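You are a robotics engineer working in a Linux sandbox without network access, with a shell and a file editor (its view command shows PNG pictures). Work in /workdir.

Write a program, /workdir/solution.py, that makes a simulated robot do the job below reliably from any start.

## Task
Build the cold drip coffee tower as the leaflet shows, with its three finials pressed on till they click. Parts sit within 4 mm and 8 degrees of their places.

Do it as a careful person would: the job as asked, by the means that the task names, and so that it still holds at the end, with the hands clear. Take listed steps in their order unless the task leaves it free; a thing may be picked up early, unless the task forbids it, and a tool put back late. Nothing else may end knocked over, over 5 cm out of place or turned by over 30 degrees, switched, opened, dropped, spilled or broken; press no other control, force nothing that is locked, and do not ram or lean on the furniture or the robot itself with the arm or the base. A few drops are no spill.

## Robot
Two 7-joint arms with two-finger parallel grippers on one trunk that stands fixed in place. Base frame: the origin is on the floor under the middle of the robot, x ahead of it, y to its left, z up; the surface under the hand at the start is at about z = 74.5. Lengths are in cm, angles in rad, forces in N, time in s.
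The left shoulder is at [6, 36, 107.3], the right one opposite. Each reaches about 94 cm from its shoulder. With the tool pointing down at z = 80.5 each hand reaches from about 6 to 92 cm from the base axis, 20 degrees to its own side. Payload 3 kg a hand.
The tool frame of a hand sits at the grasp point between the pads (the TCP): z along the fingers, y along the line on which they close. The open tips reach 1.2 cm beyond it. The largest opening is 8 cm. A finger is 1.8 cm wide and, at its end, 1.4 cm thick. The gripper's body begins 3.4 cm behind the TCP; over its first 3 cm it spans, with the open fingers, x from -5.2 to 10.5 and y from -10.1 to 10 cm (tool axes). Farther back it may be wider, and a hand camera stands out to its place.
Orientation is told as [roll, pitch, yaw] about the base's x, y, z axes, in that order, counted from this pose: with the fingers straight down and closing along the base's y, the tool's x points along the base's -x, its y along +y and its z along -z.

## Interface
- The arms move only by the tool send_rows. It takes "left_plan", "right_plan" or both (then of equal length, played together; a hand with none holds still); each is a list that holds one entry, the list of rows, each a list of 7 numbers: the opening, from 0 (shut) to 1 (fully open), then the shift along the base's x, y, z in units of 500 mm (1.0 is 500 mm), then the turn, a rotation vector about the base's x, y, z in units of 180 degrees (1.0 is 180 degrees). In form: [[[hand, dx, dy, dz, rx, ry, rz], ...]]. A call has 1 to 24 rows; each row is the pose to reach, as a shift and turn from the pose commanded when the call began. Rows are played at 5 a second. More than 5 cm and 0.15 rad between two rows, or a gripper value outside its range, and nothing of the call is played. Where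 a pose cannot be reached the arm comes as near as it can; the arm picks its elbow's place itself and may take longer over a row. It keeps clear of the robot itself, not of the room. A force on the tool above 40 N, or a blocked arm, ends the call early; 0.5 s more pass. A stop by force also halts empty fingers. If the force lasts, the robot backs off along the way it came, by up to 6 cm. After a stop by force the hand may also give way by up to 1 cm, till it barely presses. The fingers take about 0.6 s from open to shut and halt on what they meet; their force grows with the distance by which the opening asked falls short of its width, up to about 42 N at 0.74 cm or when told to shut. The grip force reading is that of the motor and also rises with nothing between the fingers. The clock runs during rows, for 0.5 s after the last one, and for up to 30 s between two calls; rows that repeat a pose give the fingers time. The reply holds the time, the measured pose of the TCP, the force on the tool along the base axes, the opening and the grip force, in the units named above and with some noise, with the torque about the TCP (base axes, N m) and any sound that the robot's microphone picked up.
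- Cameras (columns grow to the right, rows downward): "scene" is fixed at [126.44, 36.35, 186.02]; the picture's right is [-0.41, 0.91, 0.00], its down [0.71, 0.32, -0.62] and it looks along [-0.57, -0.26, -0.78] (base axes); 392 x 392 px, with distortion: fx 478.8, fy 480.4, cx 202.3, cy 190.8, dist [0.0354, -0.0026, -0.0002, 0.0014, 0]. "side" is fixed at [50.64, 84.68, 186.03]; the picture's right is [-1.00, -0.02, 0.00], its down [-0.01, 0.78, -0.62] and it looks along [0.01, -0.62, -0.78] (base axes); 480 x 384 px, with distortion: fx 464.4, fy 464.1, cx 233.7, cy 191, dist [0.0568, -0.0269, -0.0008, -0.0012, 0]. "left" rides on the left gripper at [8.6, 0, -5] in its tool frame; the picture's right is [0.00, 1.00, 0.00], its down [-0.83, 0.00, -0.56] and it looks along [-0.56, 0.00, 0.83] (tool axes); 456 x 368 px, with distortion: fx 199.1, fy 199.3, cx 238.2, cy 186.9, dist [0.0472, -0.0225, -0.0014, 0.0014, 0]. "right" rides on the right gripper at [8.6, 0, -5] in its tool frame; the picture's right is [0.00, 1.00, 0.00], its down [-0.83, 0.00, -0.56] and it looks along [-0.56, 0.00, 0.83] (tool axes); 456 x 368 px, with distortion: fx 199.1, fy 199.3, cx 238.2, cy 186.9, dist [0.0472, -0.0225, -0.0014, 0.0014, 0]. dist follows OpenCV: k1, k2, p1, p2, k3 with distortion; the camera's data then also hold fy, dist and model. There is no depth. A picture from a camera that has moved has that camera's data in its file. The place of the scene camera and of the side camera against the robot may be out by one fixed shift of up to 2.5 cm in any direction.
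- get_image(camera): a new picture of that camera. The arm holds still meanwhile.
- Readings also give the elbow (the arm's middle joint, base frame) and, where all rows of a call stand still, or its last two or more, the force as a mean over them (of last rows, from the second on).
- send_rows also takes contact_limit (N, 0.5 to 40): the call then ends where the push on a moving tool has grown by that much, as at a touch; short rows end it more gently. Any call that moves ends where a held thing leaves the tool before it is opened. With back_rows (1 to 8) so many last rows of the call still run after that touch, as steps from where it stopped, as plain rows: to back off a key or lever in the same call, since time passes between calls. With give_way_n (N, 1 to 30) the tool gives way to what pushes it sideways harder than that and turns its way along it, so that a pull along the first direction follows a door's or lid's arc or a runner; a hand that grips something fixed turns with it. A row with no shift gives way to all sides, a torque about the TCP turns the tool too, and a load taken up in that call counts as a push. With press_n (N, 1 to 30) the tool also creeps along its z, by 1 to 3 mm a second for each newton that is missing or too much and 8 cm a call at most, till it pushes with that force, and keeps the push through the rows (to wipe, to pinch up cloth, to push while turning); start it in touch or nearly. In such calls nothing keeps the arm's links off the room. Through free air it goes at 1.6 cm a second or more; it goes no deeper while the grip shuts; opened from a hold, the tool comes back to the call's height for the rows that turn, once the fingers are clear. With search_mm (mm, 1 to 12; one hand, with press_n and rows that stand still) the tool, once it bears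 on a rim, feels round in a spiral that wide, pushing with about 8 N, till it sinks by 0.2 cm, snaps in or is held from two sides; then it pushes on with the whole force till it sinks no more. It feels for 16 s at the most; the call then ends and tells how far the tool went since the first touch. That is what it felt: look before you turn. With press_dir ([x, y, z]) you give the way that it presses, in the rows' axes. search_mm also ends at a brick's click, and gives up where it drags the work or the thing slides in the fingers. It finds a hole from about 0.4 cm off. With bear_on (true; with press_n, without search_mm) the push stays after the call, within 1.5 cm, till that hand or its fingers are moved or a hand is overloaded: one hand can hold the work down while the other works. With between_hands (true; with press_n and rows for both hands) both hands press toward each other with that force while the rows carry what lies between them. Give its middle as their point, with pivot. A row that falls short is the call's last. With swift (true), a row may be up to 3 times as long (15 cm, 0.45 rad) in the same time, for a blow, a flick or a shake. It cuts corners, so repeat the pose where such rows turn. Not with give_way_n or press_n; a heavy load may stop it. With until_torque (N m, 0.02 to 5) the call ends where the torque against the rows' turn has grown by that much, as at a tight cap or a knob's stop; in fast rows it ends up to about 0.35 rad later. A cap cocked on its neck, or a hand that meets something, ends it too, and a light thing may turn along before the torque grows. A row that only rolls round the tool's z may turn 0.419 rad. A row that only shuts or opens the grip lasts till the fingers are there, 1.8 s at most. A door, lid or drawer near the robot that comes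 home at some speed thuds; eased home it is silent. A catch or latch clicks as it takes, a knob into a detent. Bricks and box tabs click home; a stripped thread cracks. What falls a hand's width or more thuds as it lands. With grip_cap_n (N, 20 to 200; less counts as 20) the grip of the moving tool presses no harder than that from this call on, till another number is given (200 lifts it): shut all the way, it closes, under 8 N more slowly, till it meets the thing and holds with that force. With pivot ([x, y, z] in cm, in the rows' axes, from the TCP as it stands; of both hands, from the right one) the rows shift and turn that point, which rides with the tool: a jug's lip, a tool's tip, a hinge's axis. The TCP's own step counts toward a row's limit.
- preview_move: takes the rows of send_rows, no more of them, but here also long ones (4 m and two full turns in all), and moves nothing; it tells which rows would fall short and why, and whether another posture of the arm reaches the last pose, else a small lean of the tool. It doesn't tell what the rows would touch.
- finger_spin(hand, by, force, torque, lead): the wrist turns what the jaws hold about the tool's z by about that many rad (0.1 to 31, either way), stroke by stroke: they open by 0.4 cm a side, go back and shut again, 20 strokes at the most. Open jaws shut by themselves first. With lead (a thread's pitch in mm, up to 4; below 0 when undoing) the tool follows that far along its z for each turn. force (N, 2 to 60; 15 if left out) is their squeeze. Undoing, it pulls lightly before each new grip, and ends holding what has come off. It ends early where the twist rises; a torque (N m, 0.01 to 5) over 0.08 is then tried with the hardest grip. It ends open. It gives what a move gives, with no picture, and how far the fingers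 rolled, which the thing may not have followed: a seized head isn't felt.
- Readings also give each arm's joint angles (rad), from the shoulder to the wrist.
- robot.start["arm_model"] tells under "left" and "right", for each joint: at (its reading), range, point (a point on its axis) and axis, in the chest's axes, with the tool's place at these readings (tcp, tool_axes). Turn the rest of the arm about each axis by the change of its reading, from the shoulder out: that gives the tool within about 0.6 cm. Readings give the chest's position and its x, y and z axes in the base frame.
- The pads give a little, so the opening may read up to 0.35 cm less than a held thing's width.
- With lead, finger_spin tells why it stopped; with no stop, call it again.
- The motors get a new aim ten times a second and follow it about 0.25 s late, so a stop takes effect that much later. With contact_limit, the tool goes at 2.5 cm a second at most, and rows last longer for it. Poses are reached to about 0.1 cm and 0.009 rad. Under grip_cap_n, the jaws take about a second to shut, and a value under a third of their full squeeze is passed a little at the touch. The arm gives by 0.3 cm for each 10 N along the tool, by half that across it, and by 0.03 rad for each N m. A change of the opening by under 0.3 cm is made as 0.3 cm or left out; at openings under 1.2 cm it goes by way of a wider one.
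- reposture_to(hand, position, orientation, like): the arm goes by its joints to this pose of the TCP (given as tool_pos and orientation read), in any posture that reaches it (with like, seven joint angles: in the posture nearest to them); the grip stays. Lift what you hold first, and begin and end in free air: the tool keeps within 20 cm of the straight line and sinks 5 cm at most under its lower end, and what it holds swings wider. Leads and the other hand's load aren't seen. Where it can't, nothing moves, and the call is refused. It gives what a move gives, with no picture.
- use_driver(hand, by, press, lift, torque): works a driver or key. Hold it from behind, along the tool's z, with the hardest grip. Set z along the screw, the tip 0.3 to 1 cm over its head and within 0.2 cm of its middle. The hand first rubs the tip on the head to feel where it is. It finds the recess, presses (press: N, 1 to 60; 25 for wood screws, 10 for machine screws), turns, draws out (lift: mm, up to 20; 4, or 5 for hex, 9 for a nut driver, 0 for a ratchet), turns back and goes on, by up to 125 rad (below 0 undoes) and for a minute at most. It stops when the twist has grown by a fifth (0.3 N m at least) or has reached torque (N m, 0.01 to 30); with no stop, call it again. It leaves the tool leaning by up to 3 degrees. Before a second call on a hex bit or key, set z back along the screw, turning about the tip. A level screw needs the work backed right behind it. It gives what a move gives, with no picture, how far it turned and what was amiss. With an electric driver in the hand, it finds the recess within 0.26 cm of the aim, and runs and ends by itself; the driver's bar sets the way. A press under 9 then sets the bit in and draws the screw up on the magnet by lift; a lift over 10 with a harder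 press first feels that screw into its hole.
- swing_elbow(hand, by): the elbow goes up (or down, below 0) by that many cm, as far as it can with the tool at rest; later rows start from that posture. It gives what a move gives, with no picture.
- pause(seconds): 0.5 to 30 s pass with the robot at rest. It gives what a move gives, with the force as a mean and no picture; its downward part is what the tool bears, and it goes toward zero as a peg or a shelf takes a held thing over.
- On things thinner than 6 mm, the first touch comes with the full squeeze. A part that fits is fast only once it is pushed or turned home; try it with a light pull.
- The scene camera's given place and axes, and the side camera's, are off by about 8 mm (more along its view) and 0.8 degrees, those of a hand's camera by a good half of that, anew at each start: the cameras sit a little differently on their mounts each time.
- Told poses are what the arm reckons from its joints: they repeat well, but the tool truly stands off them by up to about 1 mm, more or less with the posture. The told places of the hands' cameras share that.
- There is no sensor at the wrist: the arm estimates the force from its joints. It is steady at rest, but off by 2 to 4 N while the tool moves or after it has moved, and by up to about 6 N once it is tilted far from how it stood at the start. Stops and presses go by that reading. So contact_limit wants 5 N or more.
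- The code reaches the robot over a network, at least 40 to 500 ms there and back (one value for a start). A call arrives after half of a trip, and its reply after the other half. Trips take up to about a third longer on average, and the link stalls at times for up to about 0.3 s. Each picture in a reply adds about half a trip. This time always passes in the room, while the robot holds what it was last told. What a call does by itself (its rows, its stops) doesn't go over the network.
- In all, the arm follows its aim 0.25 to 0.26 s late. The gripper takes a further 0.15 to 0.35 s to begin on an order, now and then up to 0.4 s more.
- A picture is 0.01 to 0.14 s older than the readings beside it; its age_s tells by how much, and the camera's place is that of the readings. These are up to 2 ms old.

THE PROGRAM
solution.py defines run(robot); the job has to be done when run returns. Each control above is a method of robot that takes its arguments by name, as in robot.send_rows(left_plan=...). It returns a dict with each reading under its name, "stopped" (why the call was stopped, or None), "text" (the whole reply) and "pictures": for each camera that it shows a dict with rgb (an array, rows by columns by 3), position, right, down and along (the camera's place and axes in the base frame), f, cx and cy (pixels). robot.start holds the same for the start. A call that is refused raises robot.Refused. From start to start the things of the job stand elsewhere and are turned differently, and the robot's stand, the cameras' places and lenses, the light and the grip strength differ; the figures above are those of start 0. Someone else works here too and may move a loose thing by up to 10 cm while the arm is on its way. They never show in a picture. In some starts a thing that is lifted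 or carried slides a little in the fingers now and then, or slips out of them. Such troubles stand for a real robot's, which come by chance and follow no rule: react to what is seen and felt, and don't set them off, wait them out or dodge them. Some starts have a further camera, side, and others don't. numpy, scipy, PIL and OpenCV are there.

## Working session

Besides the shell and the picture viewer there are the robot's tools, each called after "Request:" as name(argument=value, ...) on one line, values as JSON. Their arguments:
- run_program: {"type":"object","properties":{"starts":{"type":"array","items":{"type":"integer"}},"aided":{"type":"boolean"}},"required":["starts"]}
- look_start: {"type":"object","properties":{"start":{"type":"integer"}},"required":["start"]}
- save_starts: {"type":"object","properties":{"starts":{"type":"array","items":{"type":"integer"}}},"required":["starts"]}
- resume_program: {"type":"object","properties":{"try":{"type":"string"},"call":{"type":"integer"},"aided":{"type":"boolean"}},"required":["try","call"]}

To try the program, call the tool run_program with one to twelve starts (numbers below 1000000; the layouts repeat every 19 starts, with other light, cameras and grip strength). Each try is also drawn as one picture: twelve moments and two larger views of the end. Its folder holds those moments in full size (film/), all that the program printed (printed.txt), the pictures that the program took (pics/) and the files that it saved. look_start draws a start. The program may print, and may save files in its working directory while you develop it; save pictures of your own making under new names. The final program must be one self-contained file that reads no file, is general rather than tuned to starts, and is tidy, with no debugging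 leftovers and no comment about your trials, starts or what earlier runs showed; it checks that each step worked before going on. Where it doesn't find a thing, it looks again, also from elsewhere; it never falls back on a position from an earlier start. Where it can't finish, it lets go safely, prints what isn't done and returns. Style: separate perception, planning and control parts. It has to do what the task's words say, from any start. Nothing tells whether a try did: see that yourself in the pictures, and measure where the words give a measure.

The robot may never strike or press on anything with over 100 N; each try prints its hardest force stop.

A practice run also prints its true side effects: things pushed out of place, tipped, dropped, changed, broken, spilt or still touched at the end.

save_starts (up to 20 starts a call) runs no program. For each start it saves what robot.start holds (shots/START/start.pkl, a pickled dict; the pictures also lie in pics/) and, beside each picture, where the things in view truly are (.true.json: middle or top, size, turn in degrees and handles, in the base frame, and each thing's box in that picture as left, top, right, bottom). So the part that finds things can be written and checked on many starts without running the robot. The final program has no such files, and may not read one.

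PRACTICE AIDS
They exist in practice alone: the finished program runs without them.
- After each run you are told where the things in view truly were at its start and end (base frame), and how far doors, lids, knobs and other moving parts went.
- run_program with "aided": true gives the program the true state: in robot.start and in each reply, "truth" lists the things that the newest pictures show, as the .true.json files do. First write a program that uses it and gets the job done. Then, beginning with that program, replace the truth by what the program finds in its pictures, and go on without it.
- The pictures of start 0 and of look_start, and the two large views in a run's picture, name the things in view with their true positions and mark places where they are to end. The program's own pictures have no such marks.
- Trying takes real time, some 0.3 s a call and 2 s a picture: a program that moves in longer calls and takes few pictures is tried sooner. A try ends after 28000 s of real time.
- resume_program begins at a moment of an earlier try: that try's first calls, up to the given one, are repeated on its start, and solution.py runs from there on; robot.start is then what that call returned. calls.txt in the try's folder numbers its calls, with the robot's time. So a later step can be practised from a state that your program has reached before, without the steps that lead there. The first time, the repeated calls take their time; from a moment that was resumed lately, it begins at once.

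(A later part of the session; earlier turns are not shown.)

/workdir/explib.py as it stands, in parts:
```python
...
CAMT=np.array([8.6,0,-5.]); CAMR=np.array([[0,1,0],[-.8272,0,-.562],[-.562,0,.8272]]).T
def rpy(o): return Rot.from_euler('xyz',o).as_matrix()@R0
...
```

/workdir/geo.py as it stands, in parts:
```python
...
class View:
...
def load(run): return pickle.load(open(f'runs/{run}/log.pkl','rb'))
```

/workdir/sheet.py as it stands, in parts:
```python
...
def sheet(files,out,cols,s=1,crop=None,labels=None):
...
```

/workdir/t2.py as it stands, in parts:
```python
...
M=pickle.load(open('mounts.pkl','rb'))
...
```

```bash
cd /workdir && cat ba.py && cat ph.py && cat t2.py && cat sheet.py show.py
```

```text
from geo import *
from scipy.optimize import least_squares
import time,sys
np.set_printoptions(precision=3,suppress=True,linewidth=150)
RES=0.1
def ortho(v,c,half,z):
    g=np.arange(-half,half,RES)
    X,Y=np.meshgrid(c[0]+g,c[1]+g); P=np.stack([X,Y,np.full_like(X,z)],-1)
    uv=v.proj(P).astype('f')
    g=np.log(v.rgb.astype('f').mean(2)+12)
    im=cv2.remap(g,uv[...,0],uv[...,1],cv2.INTER_CUBIC)
    d=P-v.p; dist=np.linalg.norm(d,axis=-1)
    ok=(uv[...,0]>3)&(uv[...,0]<452)&(uv[...,1]>3)&(uv[...,1]<236)&(-d[...,2]/dist>0.5)&((d@v.R[:,2])>0)
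    im=cv2.GaussianBlur(im,(0,0),1.0)-cv2.GaussianBlur(im,(0,0),7)
    return im,ok
def tracks(views,c,z,half=24,search=16,w=10):
    O=[ortho(v,c,half,z) for v in views]
    oks=[cv2.erode(o[1].astype('u1'),np.ones((2*w+1,2*w+1))) for o in O]
    T=[]
    N=len(O[0][0])
    for i,(im,ok) in enumerate(O):
        m=oks[i].copy();b=w+search+1;m[:b]=0;m[-b:]=0;m[:,:b]=0;m[:,-b:]=0
        pts=cv2.goodFeaturesToTrack(im,120,0.01,12,mask=m,blockSize=9)
        if pts is None: continue
        for x,y in pts.reshape(-1,2).astype(int):
            t=im[y-w:y+w+1,x-w:x+w+1]; tr=[(i,x,y)]
            for j,(im2,_) in enumerate(O):
                if j==i or not oks[j][y,x]: continue
                r=cv2.matchTemplate(im2[y-w-search:y+w+search+1,x-w-search:x+w+search+1],t,cv2.TM_CCOEFF_NORMED)
                _,mx,_,(a,b)=cv2.minMaxLoc(r)
                if mx<0.8 or min(a,b)<1 or max(a,b)>2*search-1 or not oks[j][y+b-search,x+a-search]: continue
                q=r[b-1:b+2,a-1:a+2].astype(float)
                g=np.array([q[1,2]-q[1,0],q[2,1]-q[0,1]])/2
                hxy=(q[2,2]-q[2,0]-q[0,2]+q[0,0])/4
                Hh=-np.array([[q[1,2]+q[1,0]-2*q[1,1],hxy],[hxy,q[2,1]+q[0,1]-2*q[1,1]]])
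                if np.linalg.eigvalsh(Hh)[0]<0.012: continue
                d=np.linalg.solve(Hh,g)
                if abs(d).max()>1: continue
                tr.append((j,x+a-search+d[0],y+b-search+d[1]))
            if len(tr)>=3: T.append(tr)
    obs=np.array([(k,*o) for k,tr in enumerate(T) for o in tr])
    tid=obs[:,0].astype(int);vid=obs[:,1].astype(int)
    P=np.c_[c[0]-half+obs[:,2]*RES,c[1]-half+obs[:,3]*RES,np.full(len(obs),z)]
    rays=np.array([(P[k]-views[v].p)@views[v].R for k,v in enumerate(vid)]); rays/=np.linalg.norm(rays,axis=1)[:,None]
    return tid,vid,rays
def solve(views,tid,vid,rays,m,free=False):
    p0=np.array([v.p0 for v in views]);R0=np.array([v.R0 for v in views]);n=tid.max()+1
    w=np.ones(len(tid))
    def pts(m):
        p=p0+R0@m[:3];R=R0@Rot.from_rotvec(m[3:6]).as_matrix()
        if len(m)>6:
            e=m[6:].reshape(-1,6);p=p+e[:,:3];R=Rot.from_rotvec(e[:,3:]).as_matrix()@R
        d=np.einsum('nij,nj->ni',R[vid],rays);o=p[vid]
        M=(np.eye(3)-d[:,:,None]*d[:,None,:])
        A=np.zeros((n,3,3));b=np.zeros((n,3));np.add.at(A,tid,M*w[:,None,None]);np.add.at(b,tid,np.einsum('nij,nj->ni',M,o)*w[:,None])
        X=np.linalg.solve(A+1e-9*np.eye(3),b[...,None])[...,0]
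        e=X[tid]-o
        return X,np.einsum('nij,nj->ni',M,e)/np.linalg.norm(e,axis=1)[:,None]*199
    def res(m):
        r=(pts(m)[1]*np.sqrt(w)[:,None]).ravel()
        if len(m)>6: r=np.r_[r,(m[6:].reshape(-1,6)/[.05,.05,.05,.001,.001,.001]).ravel()*0.5]
        return r
    if free: m=np.r_[m,np.zeros(6*len(views))]
    for sc in (4,2,1,.6,.4,.4,.4):
        m=least_squares(res,m,x_scale='jac',max_nfev=4).x
        X,e=pts(m);e=np.linalg.norm(e,axis=1);w=1/(1+(e/sc)**2)**2+1e-6
    good=np.bincount(tid,w>0.3)>=4
    return m,X[good],e
def calib(L,side,sel=None,verbose=True):
    ls=[l for l in L if l['side']==side and l['tag']=='cal']
    if sel: ls=[ls[i] for i in sel]
    views=[View(l['pic']) for l in ls]
    c=np.mean([v.onz([v.c],75)[0] for v in views],0)
    m=np.zeros(6)
    for it in range(2):
        t=time.time()
        for v in views:v.set(m)
        tid,vid,rays=tracks(views,c,75.2,search=20 if it==0 else 14)
        m,X,e=solve(views,tid,vid,rays,m)
        z=X[:,2]
        if verbose and it: print(side,len(tid),m[:3],np.degrees(m[3:]),'med',np.median(e).round(3),'inl',(e<.6).mean().round(2),'table',np.median(z[abs(z-74.5)<.4]).round(3),'base',np.median(z[abs(z-76.7)<.4]).round(3),'%.1fs'%(time.time()-t))
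    return m,views,(tid,vid,rays),X
if __name__=='__main__':
  for run in ['005_start0','005_start13']:
    L=load(run)
    for side in('left','right'):
        m,views,tr,X=calib(L,side)
        m2,X2,e=solve(views,*tr,m,True);print('  free',m2[:3],np.degrees(m2[3:6]),np.median(e),'view dev',m2[6:].reshape(-1,6).std(0)*[10,10,10,1e3,1e3,1e3])
        calib(L,side,[0,2,4,6,8]);calib(L,side,[1,3,5,7,9])
        T=X[abs(X[:,2]-74.5)<.25];print('  plane',np.linalg.lstsq(np.c_[T[:,:2]-T[:,:2].mean(0),np.ones(len(T))],T[:,2],rcond=None)[0],len(T))
from geo import *
import time,ba
np.set_printoptions(precision=3,suppress=True,linewidth=150)
def refine(views,m,z,c,half=28,res=0.12,sched=(3,2,1.5,1,1,1,1),fix=None,dbg=False):
    g=np.arange(-half,half,res);X,Y=np.meshgrid(c[0]+g,c[1]+g)
    logs=[np.log(v.rgb.astype('f').mean(2)+12) for v in views]
    m=np.array(m,float)
    for sg in sched:
        P=np.stack([X,Y,np.full_like(X,z)],-1).astype('f')
        O=[];W=[]
        for v,lg in zip(views,logs):
            v.set(m); uv=v.proj(P).astype('f'); d=P-v.p.astype('f'); dist=np.linalg.norm(d,axis=-1)
            im=cv2.remap(lg,uv[...,0],uv[...,1],cv2.INTER_CUBIC,borderMode=cv2.BORDER_REPLICATE)
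            O.append(cv2.GaussianBlur(im,(0,0),sg)-cv2.GaussianBlur(im,(0,0),sg*3))
            W.append(((uv[...,0]>5)&(uv[...,0]<450)&(uv[...,1]>5)&(uv[...,1]<232)&(-d[...,2]/dist>0.55)&(d@v.R[:,2]>0)).astype('f'))
        G=[np.stack(np.gradient(o)[::-1],-1)/res for o in O]
        H=np.zeros((7,7));b=np.zeros(7);tot=0
        k=int(12*sg)|1
        box=lambda a:cv2.blur(a,(k,k))
        E=[box(o*o) for o in O]
        acc=np.zeros_like(O[0])
        for i in range(len(views)):
            for j in range(i):
                cc=box(O[i]*O[j])/np.sqrt(E[i]*E[j]+1e-7)
                w=W[i]*W[j]*np.clip((cc-0.6)/0.3,0,1)
                gi=G[i]/np.sqrt(E[i]+1e-4)[...,None];gj=G[j]/np.sqrt(E[j]+1e-4)[...,None];gg=(gi+gj)/2
                w*=cc>0.6
                s=(w>0)&((gg**2).sum(-1)>(0.5/sg/res)**2*0.5)
                if s.sum()<50: continue
                Pp=P[s];gg=gg[s];r=(O[i]/np.sqrt(E[i]+1e-4)-O[j]/np.sqrt(E[j]+1e-4))[s];w=w[s]/(1+(r/0.7)**2)
                acc[s]+=w
                def jac(v):
                    d=Pp-v.p
                    g3=np.c_[gg,-(gg*d[:,:2]).sum(1)/d[:,2]]
                    return np.c_[-g3@v.R0,-np.cross(d,g3)@v.R,g3[:,2]]
                J=jac(views[i])-jac(views[j])
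                H+=(J*w[:,None]).T@J;b+=(J*w[:,None]).T@r;tot+=w.sum()
        d=-np.linalg.solve(H+np.diag([10,10,10,1e4,1e4,1e4,10]),b)
        m+=d[:6];z+=d[6]
        if dbg: print(sg,m[:3],np.degrees(m[3:]),z,tot)
    if dbg: cv2.imwrite('v/a.png',np.hstack([np.clip(acc*20,0,255),np.clip(128+600*sum(o*w for o,w in zip(O,W))/(sum(W)+1e-3),0,255)]))
    return m,z
if __name__=='__main__':
  out={}
  for run in ['005_start0','005_start13']:
    L=load(run)
    for side in('left','right'):
        m,views,tr,X=ba.calib(L,side)
        c=np.mean([v.onz([v.c],75)[0] for v in views],0)
        for sel in [range(10),[0,2,4,6,8],[1,3,5,7,9]]:
            t=time.time()
            m2,z=refine([views[i] for i in sel],m,74.5,c,dbg=(run=='005_start0' and side=='left' and len(sel)==10))
            print('   ph',m2[:3],np.degrees(m2[3:]),round(z,3),'%.1f'%(time.time()-t))
            if len(sel)==10: out[run,side]=m2
  pickle.dump(out,open('mounts.pkl','wb'))
from geo import *
from explib import rpy,CAMT,CAMR
np.set_printoptions(precision=3,suppress=True,linewidth=150)
M=pickle.load(open('mounts.pkl','rb'))
def pads(ims):
    g=np.median(ims,0).max(2)[215:330]
    out=[]
    for x0,x1 in((60,200),(270,410)):
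        a=g[:,x0:x1]; lo=np.percentile(a,3);hi=np.median(a)
        w=np.clip(((lo+hi)/2-a)/(0.3*(hi-lo))+0.5,0,1)
        n,lab,st,_=cv2.connectedComponentsWithStats((w>0.5).astype('u1'))
        k=1+np.argmax(st[1:,4]); w*=cv2.dilate((lab==k).astype('u1'),np.ones((3,3)))
        Y,X=np.mgrid[215:330,x0:x1]; out.append([(w*X).sum()/w.sum(),(w*Y).sum()/w.sum()])
    return np.array(out)
if __name__=='__main__':
 for run in ['005_start0','005_start13']:
    L=load(run)
    for side in('left','right'):
        ls=[l for l in L if l['side']==side and l['tag']=='cal']
        uv=pads([l['pic']['rgb'] for l in ls])
        res=[];res2=[]
        for l in ls:
            v=View(l['pic'],M[run,side]); r=v.ray(uv)
            p=np.array(l['read'][side+'_tool_pos']);R=rpy(l['read'][side+'_orientation'])
            R2=v.R0@CAMR.T;p2=v.p0-R2@CAMT
            for (p,R,o) in((p,R,res),(p2,R2,res2)):
                c=R.T@(v.p-p);d=r@R
                t=(np.array([-4.4,4.4])-c[1])/d[:,1]
                d1=d/d[:,:1]*(0.2-c[0])
                o.append([*(c+d1).mean(0)[1:],(c+d1)[1,1]-(c+d1)[0,1],(c+d1)[1,2]-(c+d1)[0,2]])
        print(run,side,uv.ravel(),'vs reading: y,z,sep,dz',np.mean(res,0),'vs told cam',np.mean(res2,0))
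import cv2,numpy as np,sys
def sheet(files,out,cols,s=1,crop=None,labels=None):
    ims=[]
    for i,f in enumerate(files):
        im=cv2.imread(f) if isinstance(f,str) else f
        if crop: im=im[crop[1]:crop[3],crop[0]:crop[2]]
        im=cv2.resize(im,None,fx=s,fy=s,interpolation=cv2.INTER_CUBIC)
        if labels: cv2.putText(im,str(labels[i]),(5,20),0,0.7,(0,0,255),2)
        ims.append(im)
    h=max(i.shape[0] for i in ims); w=max(i.shape[1] for i in ims)
    rows=(len(ims)+cols-1)//cols
    o=np.zeros((rows*h,cols*w,3),np.uint8)
    for i,im in enumerate(ims):
        o[i//cols*h:i//cols*h+im.shape[0],i%cols*w:i%cols*w+im.shape[1]]=im
    cv2.imwrite(out,o)
import pickle,sys,cv2
from sheet import *
L=pickle.load(open(sys.argv[1]+'/log.pkl','rb'))
idx=eval(sys.argv[2]); cols=int(sys.argv[3]); s=float(sys.argv[4])
crop=eval(sys.argv[5]) if len(sys.argv)>5 else None
sheet([L[i]['pic']['rgb'][...,::-1].copy() for i in idx],'v/a.png',cols,s,crop,[f"{i} {L[i]['tag']}" for i in idx])
```

```bash
cd /workdir; python show.py runs/009_start9 "list(range(0,9))+list(range(14,23))" 5 0.85 "(0,0,456,300)"; ls shots/9 shots/9/pics; python -c "
import json
for f in ['scene']:
    t=json.load(open('shots/9/pics/000_%s.true.json'%f))
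    print(json.dumps(t)[:3000])
"
```

```text
shots/9:
pics
start.pkl

shots/9/pics:
000_left.json
000_left.png
000_left.true.json
000_right.json
000_right.png
000_right.true.json
000_scene.json
000_scene.png
000_scene.true.json
000_side.json
000_side.png
000_side.true.json
{"time_s": 0.0, "things": [{"name": "drip tower base", "centre": [39.2, 0.9, 76.3], "size": [17.6, 17.6, 3.7], "yaw": 63.0, "tilt": 0, "foot_top_z": [74.5, 78.2], "box": [193, 159, 253, 207]}, {"name": "drip carafe", "centre": [43.3, 20.8, 79.3], "size": [6.0, 6.0, 7.6], "yaw": -93.0, "tilt": 0, "foot_top_z": [75.5, 83.1], "box": [259, 126, 280, 155]}, {"name": "short tower post", "centre": [55.1, 26.6, 81.8], "size": [2.0, 2.0, 12.7], "yaw": -96.0, "tilt": 0, "foot_top_z": [75.5, 88.2], "box": [308, 121, 320, 156]}, {"name": "long tower post", "centre": [54.9, -17.1, 82.4], "size": [2.0, 2.0, 13.9], "yaw": -94.0, "tilt": 0, "foot_top_z": [75.5, 89.4], "box": [232, 216, 243, 252]}, {"name": "short tower post", "centre": [54.9, 22.1, 81.8], "size": [2.0, 2.0, 12.7], "yaw": -93.0, "tilt": 0, "foot_top_z": [75.5, 88.2], "box": [300, 130, 312, 163]}, {"name": "long tower post", "centre": [54.6, -21.6, 82.4], "size": [2.0, 2.0, 13.9], "yaw": -94.0, "tilt": 0, "foot_top_z": [75.5, 89.4], "box": [222, 227, 232, 264]}, {"name": "short tower post", "centre": [54.6, 17.6, 81.8], "size": [2.0, 2.0, 12.7], "yaw": -93.0, "tilt": 0, "foot_top_z": [75.5, 88.2], "box": [292, 138, 305, 172]}, {"name": "long tower post", "centre": [54.3, -26.1, 82.4], "size": [2.0, 2.0, 13.9], "yaw": -94.0, "tilt": 0, "foot_top_z": [75.5, 89.4], "box": [211, 240, 221, 276]}, {"name": "tower deck", "centre": [39.1, 34.8, 77.1], "size": [15.4, 15.4, 0.8], "yaw": -93.0, "tilt": 0, "foot_top_z": [76.7, 77.5], "box": [255, 101, 302, 132]},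 {"name": "tower deck", "centre": [37.3, -32.1, 77.1], "size": [15.4, 15.4, 0.8], "yaw": -94.0, "tilt": 0, "foot_top_z": [76.7, 77.5], "box": [118, 228, 177, 281]}, {"name": "grounds glass", "centre": [60.9, 28.1, 77.3], "size": [5.6, 5.6, 8.8], "yaw": 21.0, "tilt": 90, "foot_top_z": [73.6, 81.0], "box": [320, 143, 341, 171]}, {"name": "filter stone", "centre": [27.9, 21.6, 78.6], "size": [4.7, 4.7, 7.2], "yaw": 172.0, "tilt": 21, "foot_top_z": [74.4, 82.9], "box": [224, 112, 239, 135]}, {"name": "water flask", "centre": [47.8, -25.4, 78.8], "size": [6.0, 6.0, 11.8], "yaw": 14.0, "tilt": 77, "foot_top_z": [74.0, 83.5], "box": [182, 225, 214, 273]}, {"name": "flask lid", "centre": [45.9, -17.9, 77.0], "size": [6.2, 6.2, 3.0], "yaw": -95.0, "tilt": 0, "foot_top_z": [75.5, 78.5], "box": [195, 223, 217, 243]}, {"name": "finial", "centre": [27.2, -19.0, 75.5], "size": [2.0, 2.0, 2.1], "yaw": -158.0, "tilt": 0, "foot_top_z": [74.5, 76.6], "box": [146, 203, 153, 212]}, {"name": "finial", "centre": [39.5, -17.3, 76.5], "size": [2.0, 2.0, 2.1], "yaw": -127.0, "tilt": 0, "foot_top_z": [75.5, 77.6], "box": [184, 217, 192, 226]}]}
```

View /workdir/v/a.png

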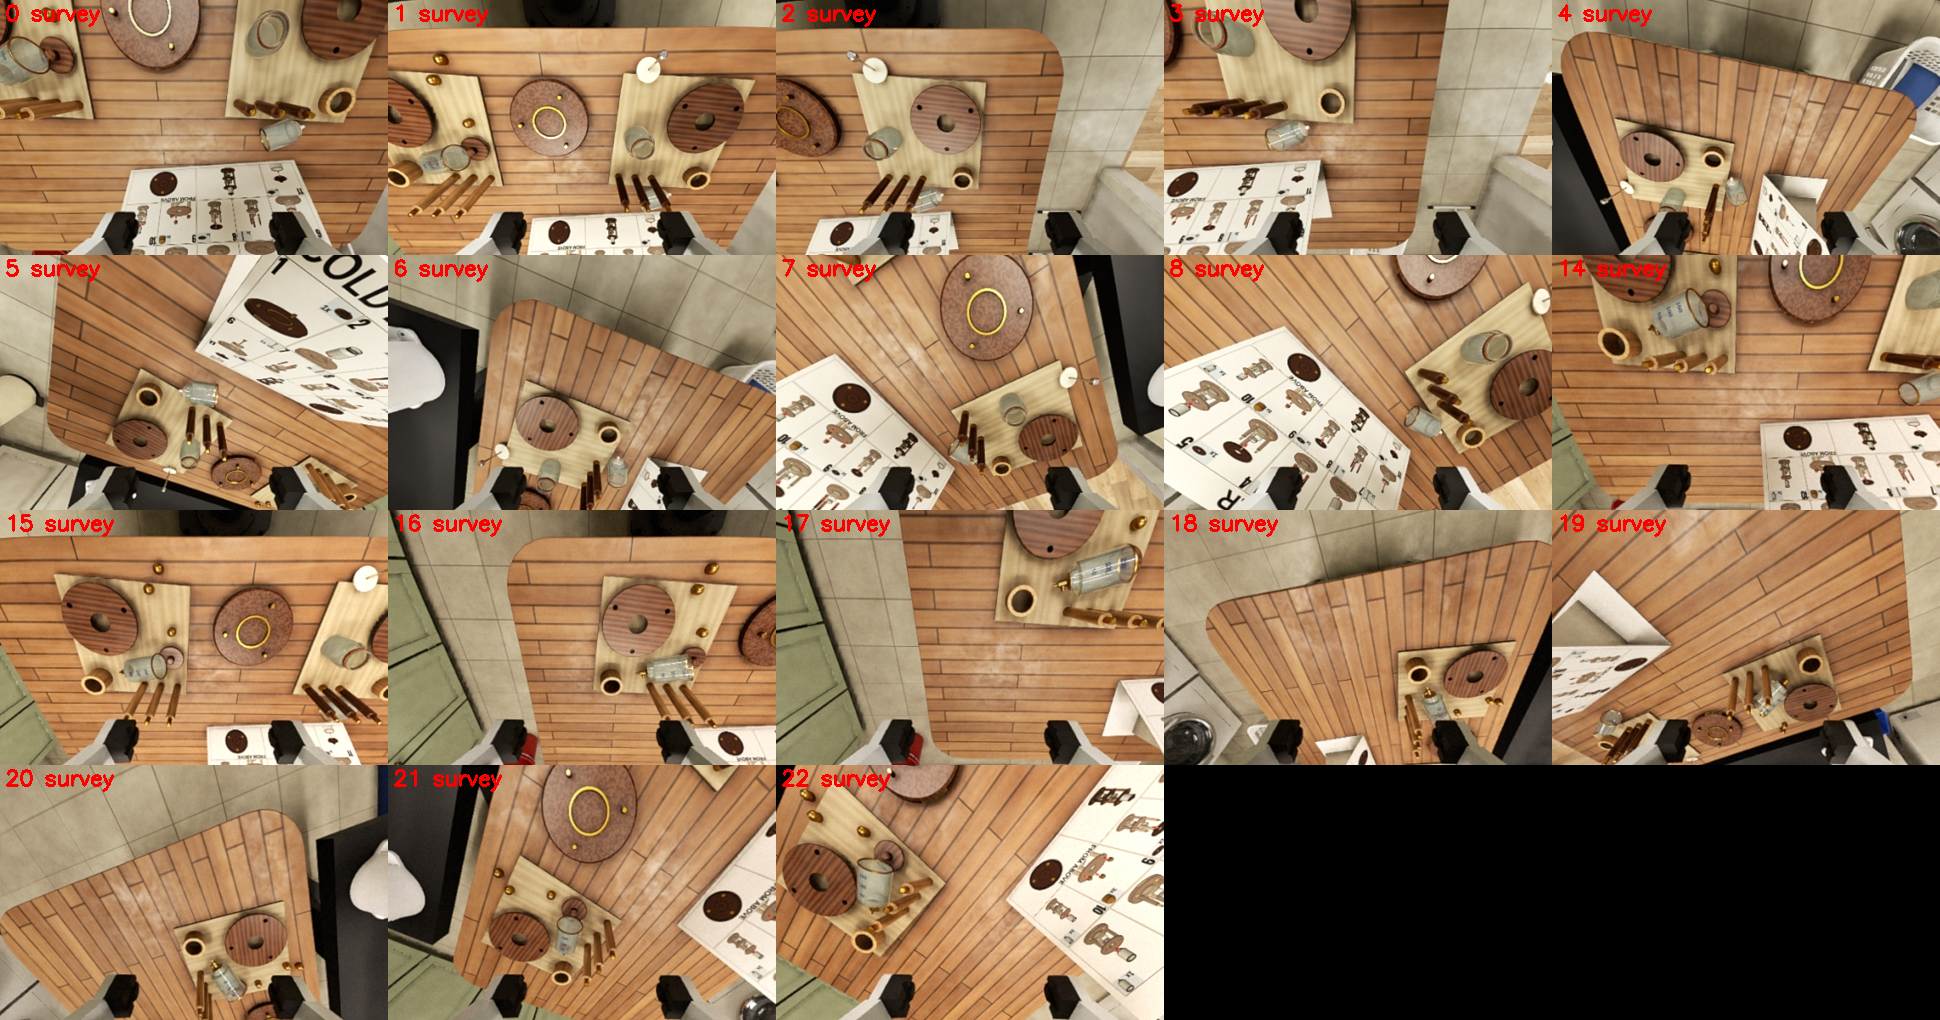

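View /workdir/start0/pics/000_scene.png

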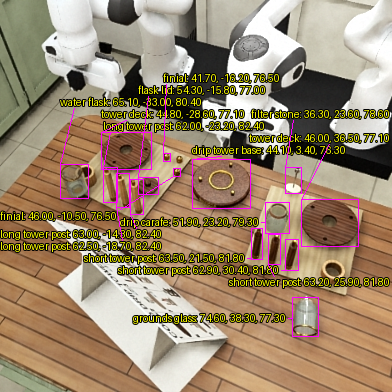

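```bash
cd /workdir && cat > lay.py <<'E'
import json,glob,numpy as np
def truth(n):
    T={}
    for f in glob.glob(f'shots/{n}/pics/*.true.json'):
        for t in json.load(open(f))['things']:
            T[(t['name'],tuple(t['centre']))]=t
    return list(T.values())
if __name__=='__main__':
  for n in range(19):
    T=truth(n); s=f'{n:2d} '
    for nm,k in [('drip tower base','B'),('drip carafe','C'),('grounds glass','G'),('filter stone','S'),('water flask','W'),('flask lid','L'),('finial','f')]:
        for t in T:
            if t['name']==nm:
                c=t['centre']; s+=f"{k}({c[0]:.0f},{c[1]:.0f},{c[2]:.1f}"+(f" t{t['tilt']} h{(t['yaw']-90+180)%360-180:.0f}" if t['tilt']>2 else '')+') '
    odd=[(t['name'],t['tilt']) for t in T if t['tilt']>1 and ('post' in t['name'] or 'deck' in t['name'])]
    print(s,odd)
E
python lay.py; python - <<'E'
import sys; sys.path.insert(0,'/workdir')
from sheet import *
sheet([f'/workdir/shots/{n}/pics/000_scene.png' for n in range(19)],'/workdir/v/a.png',5,1.0,(0,40,392,392),list(range(19)))
E
```

```text
 0 B(44,3,76.3) C(52,23,79.3) G(75,38,77.3 t90 h14) S(36,24,78.6 t19 h-62) W(65,-33,80.4) L(54,-16,77.0) f(46,-10,76.5) f(42,-16,76.5)  []
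 1 B(55,4,76.3) C(62,19,79.0 t20 h89) G(70,56,77.3 t90 h97) S(47,18,78.7 t26 h129) W(74,-35,80.4) L(59,-16,77.0) f(46,-12,76.5) f(45,-20,76.5)  []
 2 B(59,0,76.3) C(65,18,79.3) G(83,31,77.3 t90 h140) S(49,23,79.1) W(76,-43,80.4) L(66,-20,77.0) f(58,-22,76.5) f(60,-14,75.5)  []
 3 B(59,-1,76.3) C(61,14,79.0 t17 h-21) G(75,42,77.7 t47 h8) S(47,23,79.1) W(82,-38,77.5 t90 h2) L(60,-20,77.0) f(53,-14,75.5 t88 h102) f(48,-23,76.5)  []
 4 B(58,6,76.3) C(63,26,79.3) G(69,43,80.1) S(51,25,79.1) W(78,-30,80.4) L(64,-12,77.0) f(58,-19,76.5) f(56,-15,76.5)  []
 5 B(51,10,76.3) C(49,31,79.3) G(77,44,77.3 t90 h-56) S(68,54,78.6 t17 h-29) W(59,-35,80.4) L(56,-11,77.0) f(43,-8,76.5) f(57,-4,75.5 t88 h74)  []
 6 B(57,12,76.3) C(58,30,79.3) G(70,60,77.3 t90 h-107) S(48,30,79.1) W(82,-20,77.5 t90 h9) L(60,-10,77.0) f(52,-8,76.5) f(53,-12,76.5)  []
 7 B(46,11,76.3) C(42,27,79.3) G(57,59,77.3 t90 h-102) S(35,33,79.1) W(63,-32,80.4) L(50,-7,77.0) f(44,-10,76.5) f(36,-14,76.5)  []
 8 B(38,3,76.3) C(42,24,79.3) G(59,38,77.7 t47 h-95) S(32,24,79.1) W(55,-28,80.4) L(45,-16,77.0) f(28,-18,76.5) f(29,-11,76.5)  []
 9 B(39,1,76.3) C(43,21,79.3) G(61,28,77.3 t90 h-69) S(28,22,78.6 t21 h82) W(48,-25,78.8 t77 h-76) L(46,-18,77.0) f(27,-19,75.5) f(40,-17,76.5)  []
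10 B(46,-1,76.3) C(50,17,79.3) G(60,33,79.9) S(38,18,79.1) W(72,-42,77.5 t90 h-17) L(50,-20,77.0) f(48,-13,75.5 t88 h-71) f(39,-21,76.5)  []
11 B(54,6,76.3) C(60,24,79.3) G(68,47,79.9) S(47,27,79.1) W(71,-41,80.4) L(61,-15,77.0) f(39,-16,75.5 t88 h4) f(54,-15,76.5)  []
12 B(42,-4,76.3) C(51,16,79.3) G(60,37,79.9) S(40,17,79.1) W(60,-49,80.4) L(50,-26,77.0) f(31,-24,75.5 t88 h11) f(40,-28,76.5)  []
13 B(61,9,76.3) C(67,25,79.3) G(85,46,77.3 t90 h-170) S(56,27,79.1) W(75,-34,80.4) L(64,-10,77.0) f(57,-8,76.5) f(54,-12,76.5)  []
14 B(44,3,76.3) C(50,27,79.3) G(61,43,80.1) S(41,24,79.1) W(71,-28,77.5 t90 h17) L(50,-16,77.0) f(54,-9,75.5) f(42,-18,76.5)  []
15 B(53,9,76.3) C(56,30,79.3) G(61,55,77.7 t48 h64) S(40,30,79.1) W(63,-35,80.4) L(54,-10,77.0) f(58,-3,75.5 t88 h-100) f(44,-14,76.5)  []
16 B(57,11,76.3) C(63,31,79.3) G(77,47,77.8 t46 h-108) S(47,29,79.1) W(70,-34,80.4) L(66,-11,77.0) f(57,-8,76.5) f(55,-12,76.5)  []
17 B(58,4,76.3) C(64,23,79.3) G(82,49,77.3 t90 h29) S(52,24,79.1) W(77,-37,80.4) L(64,-16,77.0) f(58,-18,76.5) f(53,-11,76.5)  []
18 B(50,16,76.3) C(51,32,79.3) G(64,48,79.9) S(42,30,78.6 t19 h4) W(76,-29,77.5 t90 h156) L(57,-6,77.0) f(46,5,75.5 t88 h91) f(44,-5,76.5)  []
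```

View /workdir/v/a.png

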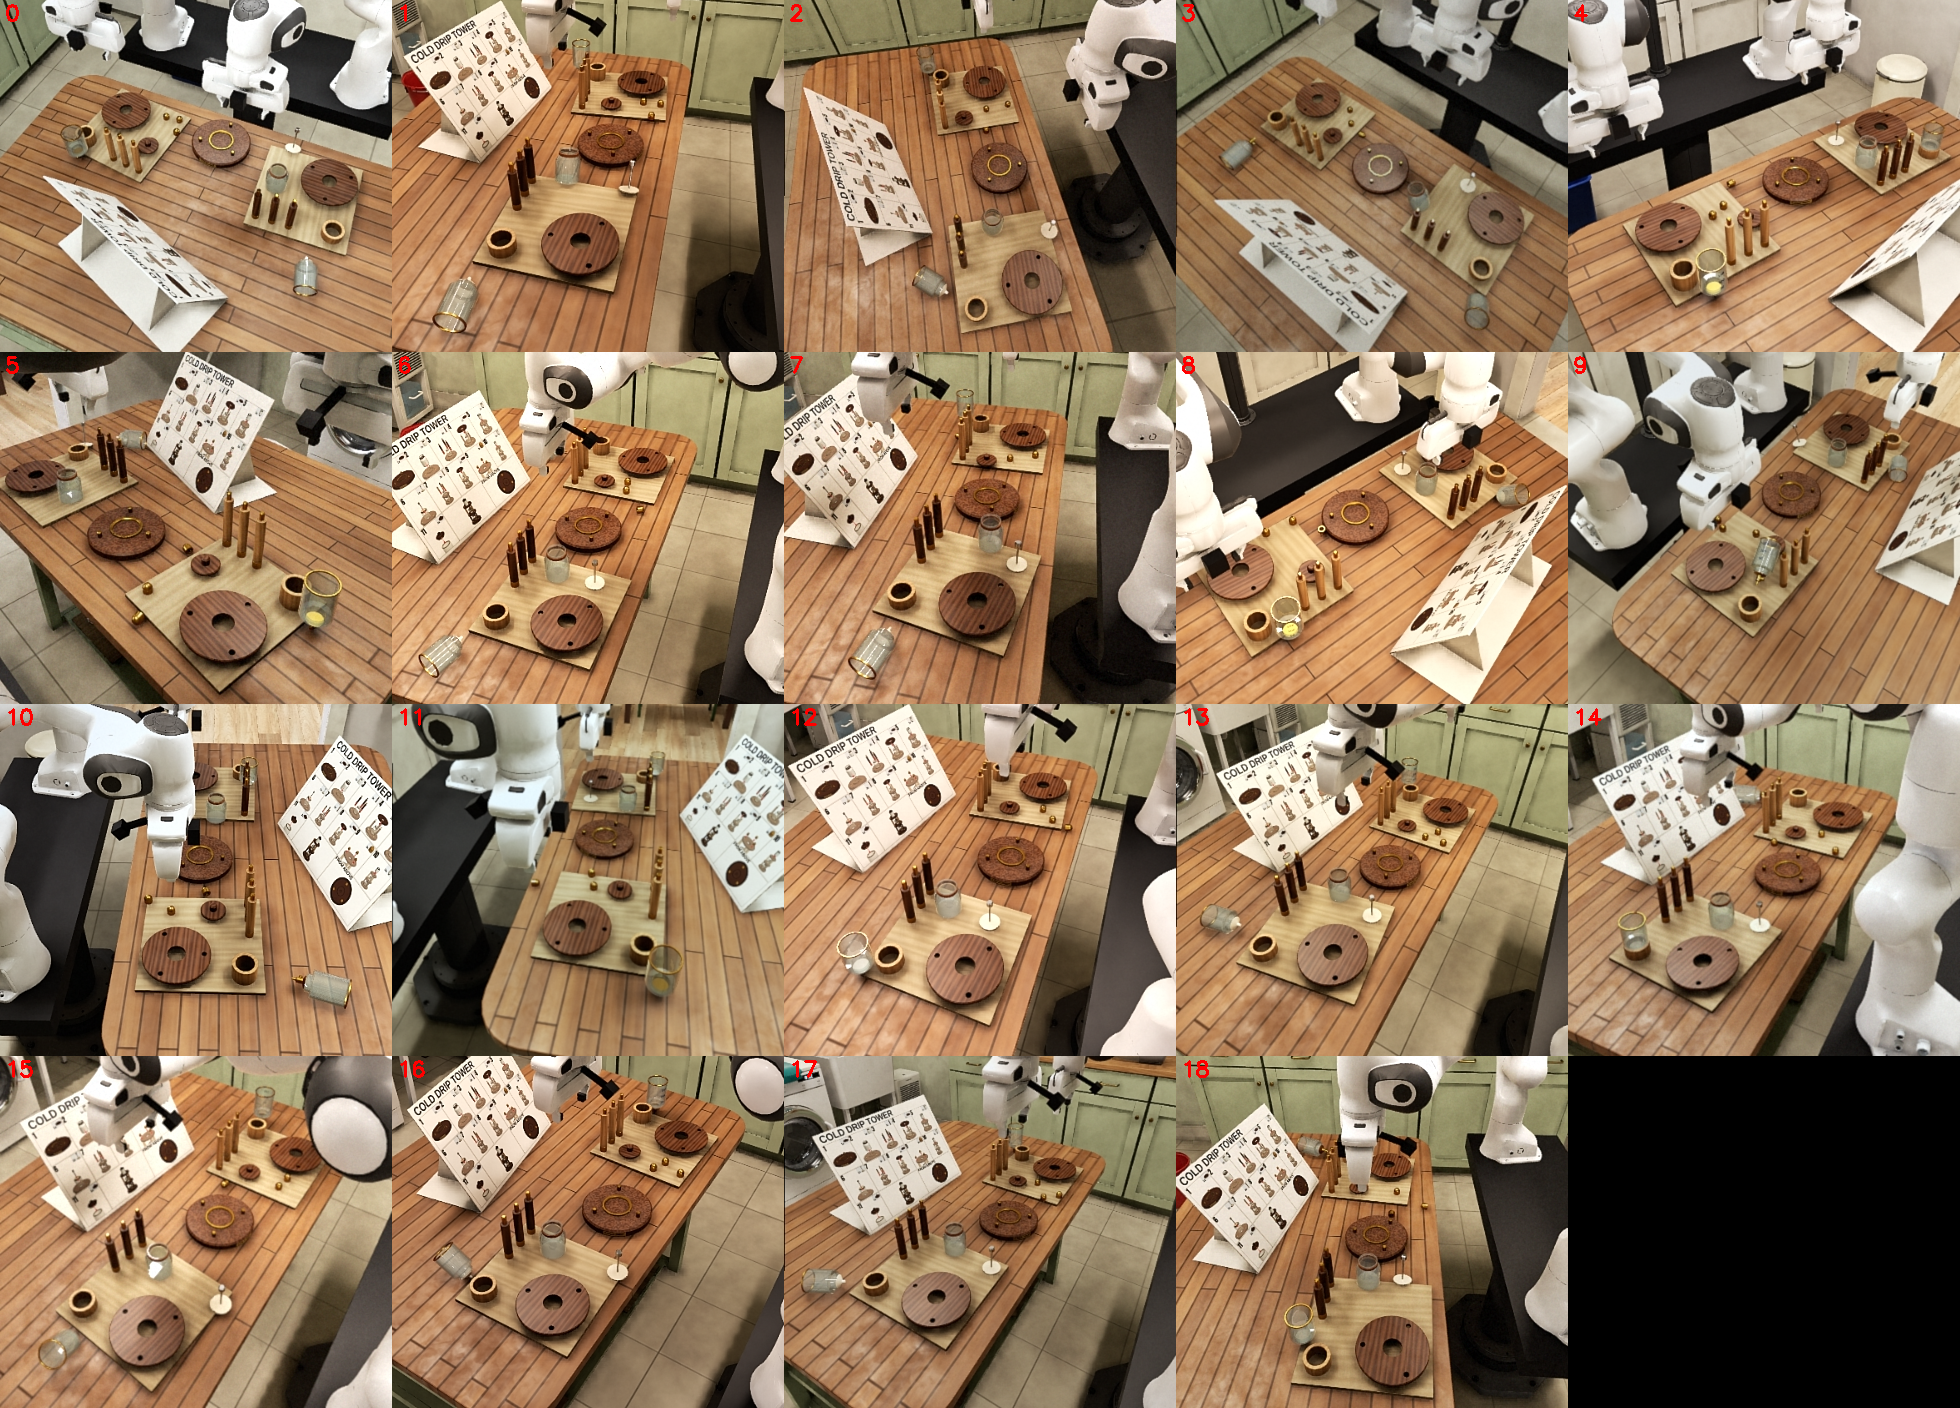

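```bash
cd /workdir && ls runs/009_start9 runs/009_start9/pics | head -20; cat runs/009_start9/pics/003_left.json 2>/dev/null | head -c 900; echo; cat > t4.py <<'E'
from geo import *
from explib import rpy,CAMT,CAMR
import t2
np.set_printoptions(precision=2,suppress=True,linewidth=170)
for n in (1,2,3,5,6,8,9,10,14,15,16,18):
    L=load(f'009_start{n}')
    for side in('left','right'):
        ls=[l for l in L if l['side']==side]; M=[];D=[]
        for l in ls:
            v=View(l['pic']); p=np.array(l['read'][side+'_tool_pos']);R=rpy(l['read'][side+'_orientation'])
            M.append([*(R.T@(v.p0-p)-CAMT),*np.degrees(Rot.from_matrix(CAMR.T@R.T@v.R0).as_rotvec())])
            D.append([*(p-l['cmd'][0]),*np.degrees(Rot.from_matrix(R@l['cmd'][1].T).as_rotvec())])
        print(n,side[0],np.mean(M,0),np.std(M,0)[:4],'read-cmd',np.mean(D,0)[:3],np.std(D,0)[:4],v.f[0].round(0),v.rgb.shape[:2],v.c.round(0),l['read'][side+'_finger_gap'])
E
python t4.py
```

```text
runs/009_start9:
calls.txt
film
film.png
log.pkl
pics
printed.txt
solution.py

runs/009_start9/pics:
000_left.json
000_left.png
000_right.json
000_right.png
000_scene.json
000_scene.png
000_side.json
000_side.png
006_left.json
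006_left.png

1 l [-0.08  0.02 -0.13  0.06  0.01 -0.02] [0.1  0.11 0.02 0.08] read-cmd [-0.  0. -0.] [0.02 0.04 0.04 0.1 ] 199.0 (368, 456) [238. 187.] 8.0
1 r [0.03 0.02 0.02 0.05 0.03 0.  ] [0.03 0.03 0.02 0.08] read-cmd [-0.    0.01  0.  ] [0.02 0.02 0.04 0.13] 199.0 (368, 456) [238. 187.] 8.0
2 l [-0.06 -0.03 -0.12 -0.   -0.05  0.05] [0.06 0.09 0.02 0.04] read-cmd [-0.01  0.01 -0.03] [0.03 0.03 0.03 0.14] 199.0 (368, 456) [238. 187.] 8.01
2 r [ 0.02  0.02 -0.    0.01 -0.02  0.06] [0.04 0.02 0.02 0.05] read-cmd [-0.01  0.03  0.  ] [0.02 0.02 0.02 0.14] 199.0 (368, 456) [238. 187.] 8.01
3 l [-0.02  0.1  -0.04 -0.    0.04  0.02] [0.11 0.09 0.03 0.05] read-cmd [-0.   -0.   -0.04] [0.03 0.03 0.03 0.1 ] 199.0 (368, 456) [238. 187.] 8.0
3 r [ 0.04 -0.    0.01 -0.04  0.04  0.01] [0.03 0.04 0.01 0.06] read-cmd [-0.02 -0.   -0.01] [0.03 0.04 0.03 0.15] 199.0 (368, 456) [238. 187.] 8.0
5 l [ 0.11 -0.01 -0.09  0.01 -0.01 -0.05] [0.09 0.11 0.03 0.06] read-cmd [-0.01  0.   -0.01] [0.04 0.02 0.03 0.13] 199.0 (368, 456) [238. 187.] 8.0
5 r [ 0.01 -0.02  0.01  0.01  0.   -0.04] [0.04 0.03 0.02 0.05] read-cmd [ 0.01  0.03 -0.01] [0.03 0.03 0.03 0.14] 199.0 (368, 456) [238. 187.] 8.0
6 l [ 0.08  0.04 -0.09 -0.03 -0.02  0.05] [0.06 0.09 0.02 0.05] read-cmd [-0.    0.02 -0.01] [0.02 0.02 0.03 0.11] 199.0 (368, 456) [238. 187.] 7.99
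6 r [ 0.02 -0.02 -0.   -0.04 -0.03  0.08] [0.02 0.03 0.04 0.04] read-cmd [-0.01  0.02 -0.02] [0.03 0.04 0.05 0.15] 199.0 (368, 456) [238. 187.] 7.99
8 l [-0.04  0.04 -0.11 -0.04 -0.01 -0.05] [0.08 0.06 0.04 0.07] read-cmd [-0.   -0.01 -0.01] [0.03 0.04 0.03 0.11] 199.0 (368, 456) [238. 187.] 7.99
8 r [ 0.02 -0.01  0.   -0.03 -0.02 -0.05] [0.03 0.03 0.02 0.07] read-cmd [-0.02  0.01 -0.02] [0.03 0.03 0.02 0.14] 199.0 (368, 456) [238. 187.] 7.99
9 l [ 0.08  0.02 -0.08 -0.03  0.05 -0.03] [0.05 0.09 0.03 0.06] read-cmd [-0.02  0.    0.02] [0.03 0.03 0.03 0.11] 199.0 (368, 456) [238. 187.] 8.01
9 r [ 0.01 -0.02 -0.   -0.07  0.04 -0.03] [0.04 0.04 0.02 0.06] read-cmd [-0.01  0.02 -0.01] [0.04 0.04 0.02 0.09] 199.0 (368, 456) [238. 187.] 8.01
10 l [ 0.02 -0.07 -0.09 -0.03  0.06 -0.04] [0.1  0.06 0.02 0.04] read-cmd [-0.02  0.02  0.01] [0.03 0.03 0.04 0.11] 199.0 (368, 456) [238. 187.] 8.01
10 r [-0.    0.01 -0.01 -0.03  0.03 -0.03] [0.02 0.03 0.03 0.07] read-cmd [-0.    0.01 -0.01] [0.04 0.03 0.04 0.12] 199.0 (368, 456) [238. 187.] 8.01
14 l [-0.02  0.02 -0.1  -0.02 -0.   -0.06] [0.08 0.1  0.03 0.03] read-cmd [-0.02  0.01 -0.02] [0.03 0.03 0.04 0.16] 199.0 (368, 456) [238. 187.] 8.01
14 r [ 0.02  0.02  0.   -0.01 -0.01 -0.05] [0.03 0.03 0.02 0.04] read-cmd [-0.    0.02 -0.01] [0.03 0.03 0.03 0.11] 199.0 (368, 456) [238. 187.] 8.01
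15 l [ 0.11  0.04 -0.11 -0.    0.04 -0.06] [0.07 0.13 0.02 0.05] read-cmd [-0.01  0.02 -0.01] [0.03 0.04 0.03 0.11] 199.0 (368, 456) [238. 187.] 8.0
15 r [ 0.01 -0.03 -0.    0.    0.04 -0.07] [0.03 0.02 0.02 0.04] read-cmd [-0.    0.01 -0.03] [0.02 0.03 0.03 0.1 ] 199.0 (368, 456) [238. 187.] 8.0
16 l [ 0.02 -0.08 -0.1  -0.06  0.09 -0.11] [0.1  0.07 0.02 0.05] read-cmd [-0.04  0.02 -0.01] [0.03 0.03 0.03 0.14] 199.0 (368, 456) [238. 187.] 8.0
16 r [-0.01 -0.   -0.   -0.07  0.07 -0.13] [0.03 0.03 0.03 0.07] read-cmd [-0.    0.01 -0.  ] [0.03 0.03 0.04 0.11] 199.0 (368, 456) [238. 187.] 8.0
18 l [ 0.07  0.07 -0.1  -0.05 -0.03 -0.01] [0.07 0.09 0.02 0.04] read-cmd [-0.01  0.   -0.02] [0.03 0.03 0.04 0.13] 199.0 (368, 456) [238. 187.] 7.99
18 r [ 0.02 -0.01  0.01 -0.06 -0.04 -0.01] [0.03 0.03 0.02 0.06] read-cmd [-0.01 -0.   -0.03] [0.03 0.04 0.03 0.12] 199.0 (368, 456) [238. 187.] 7.99
```

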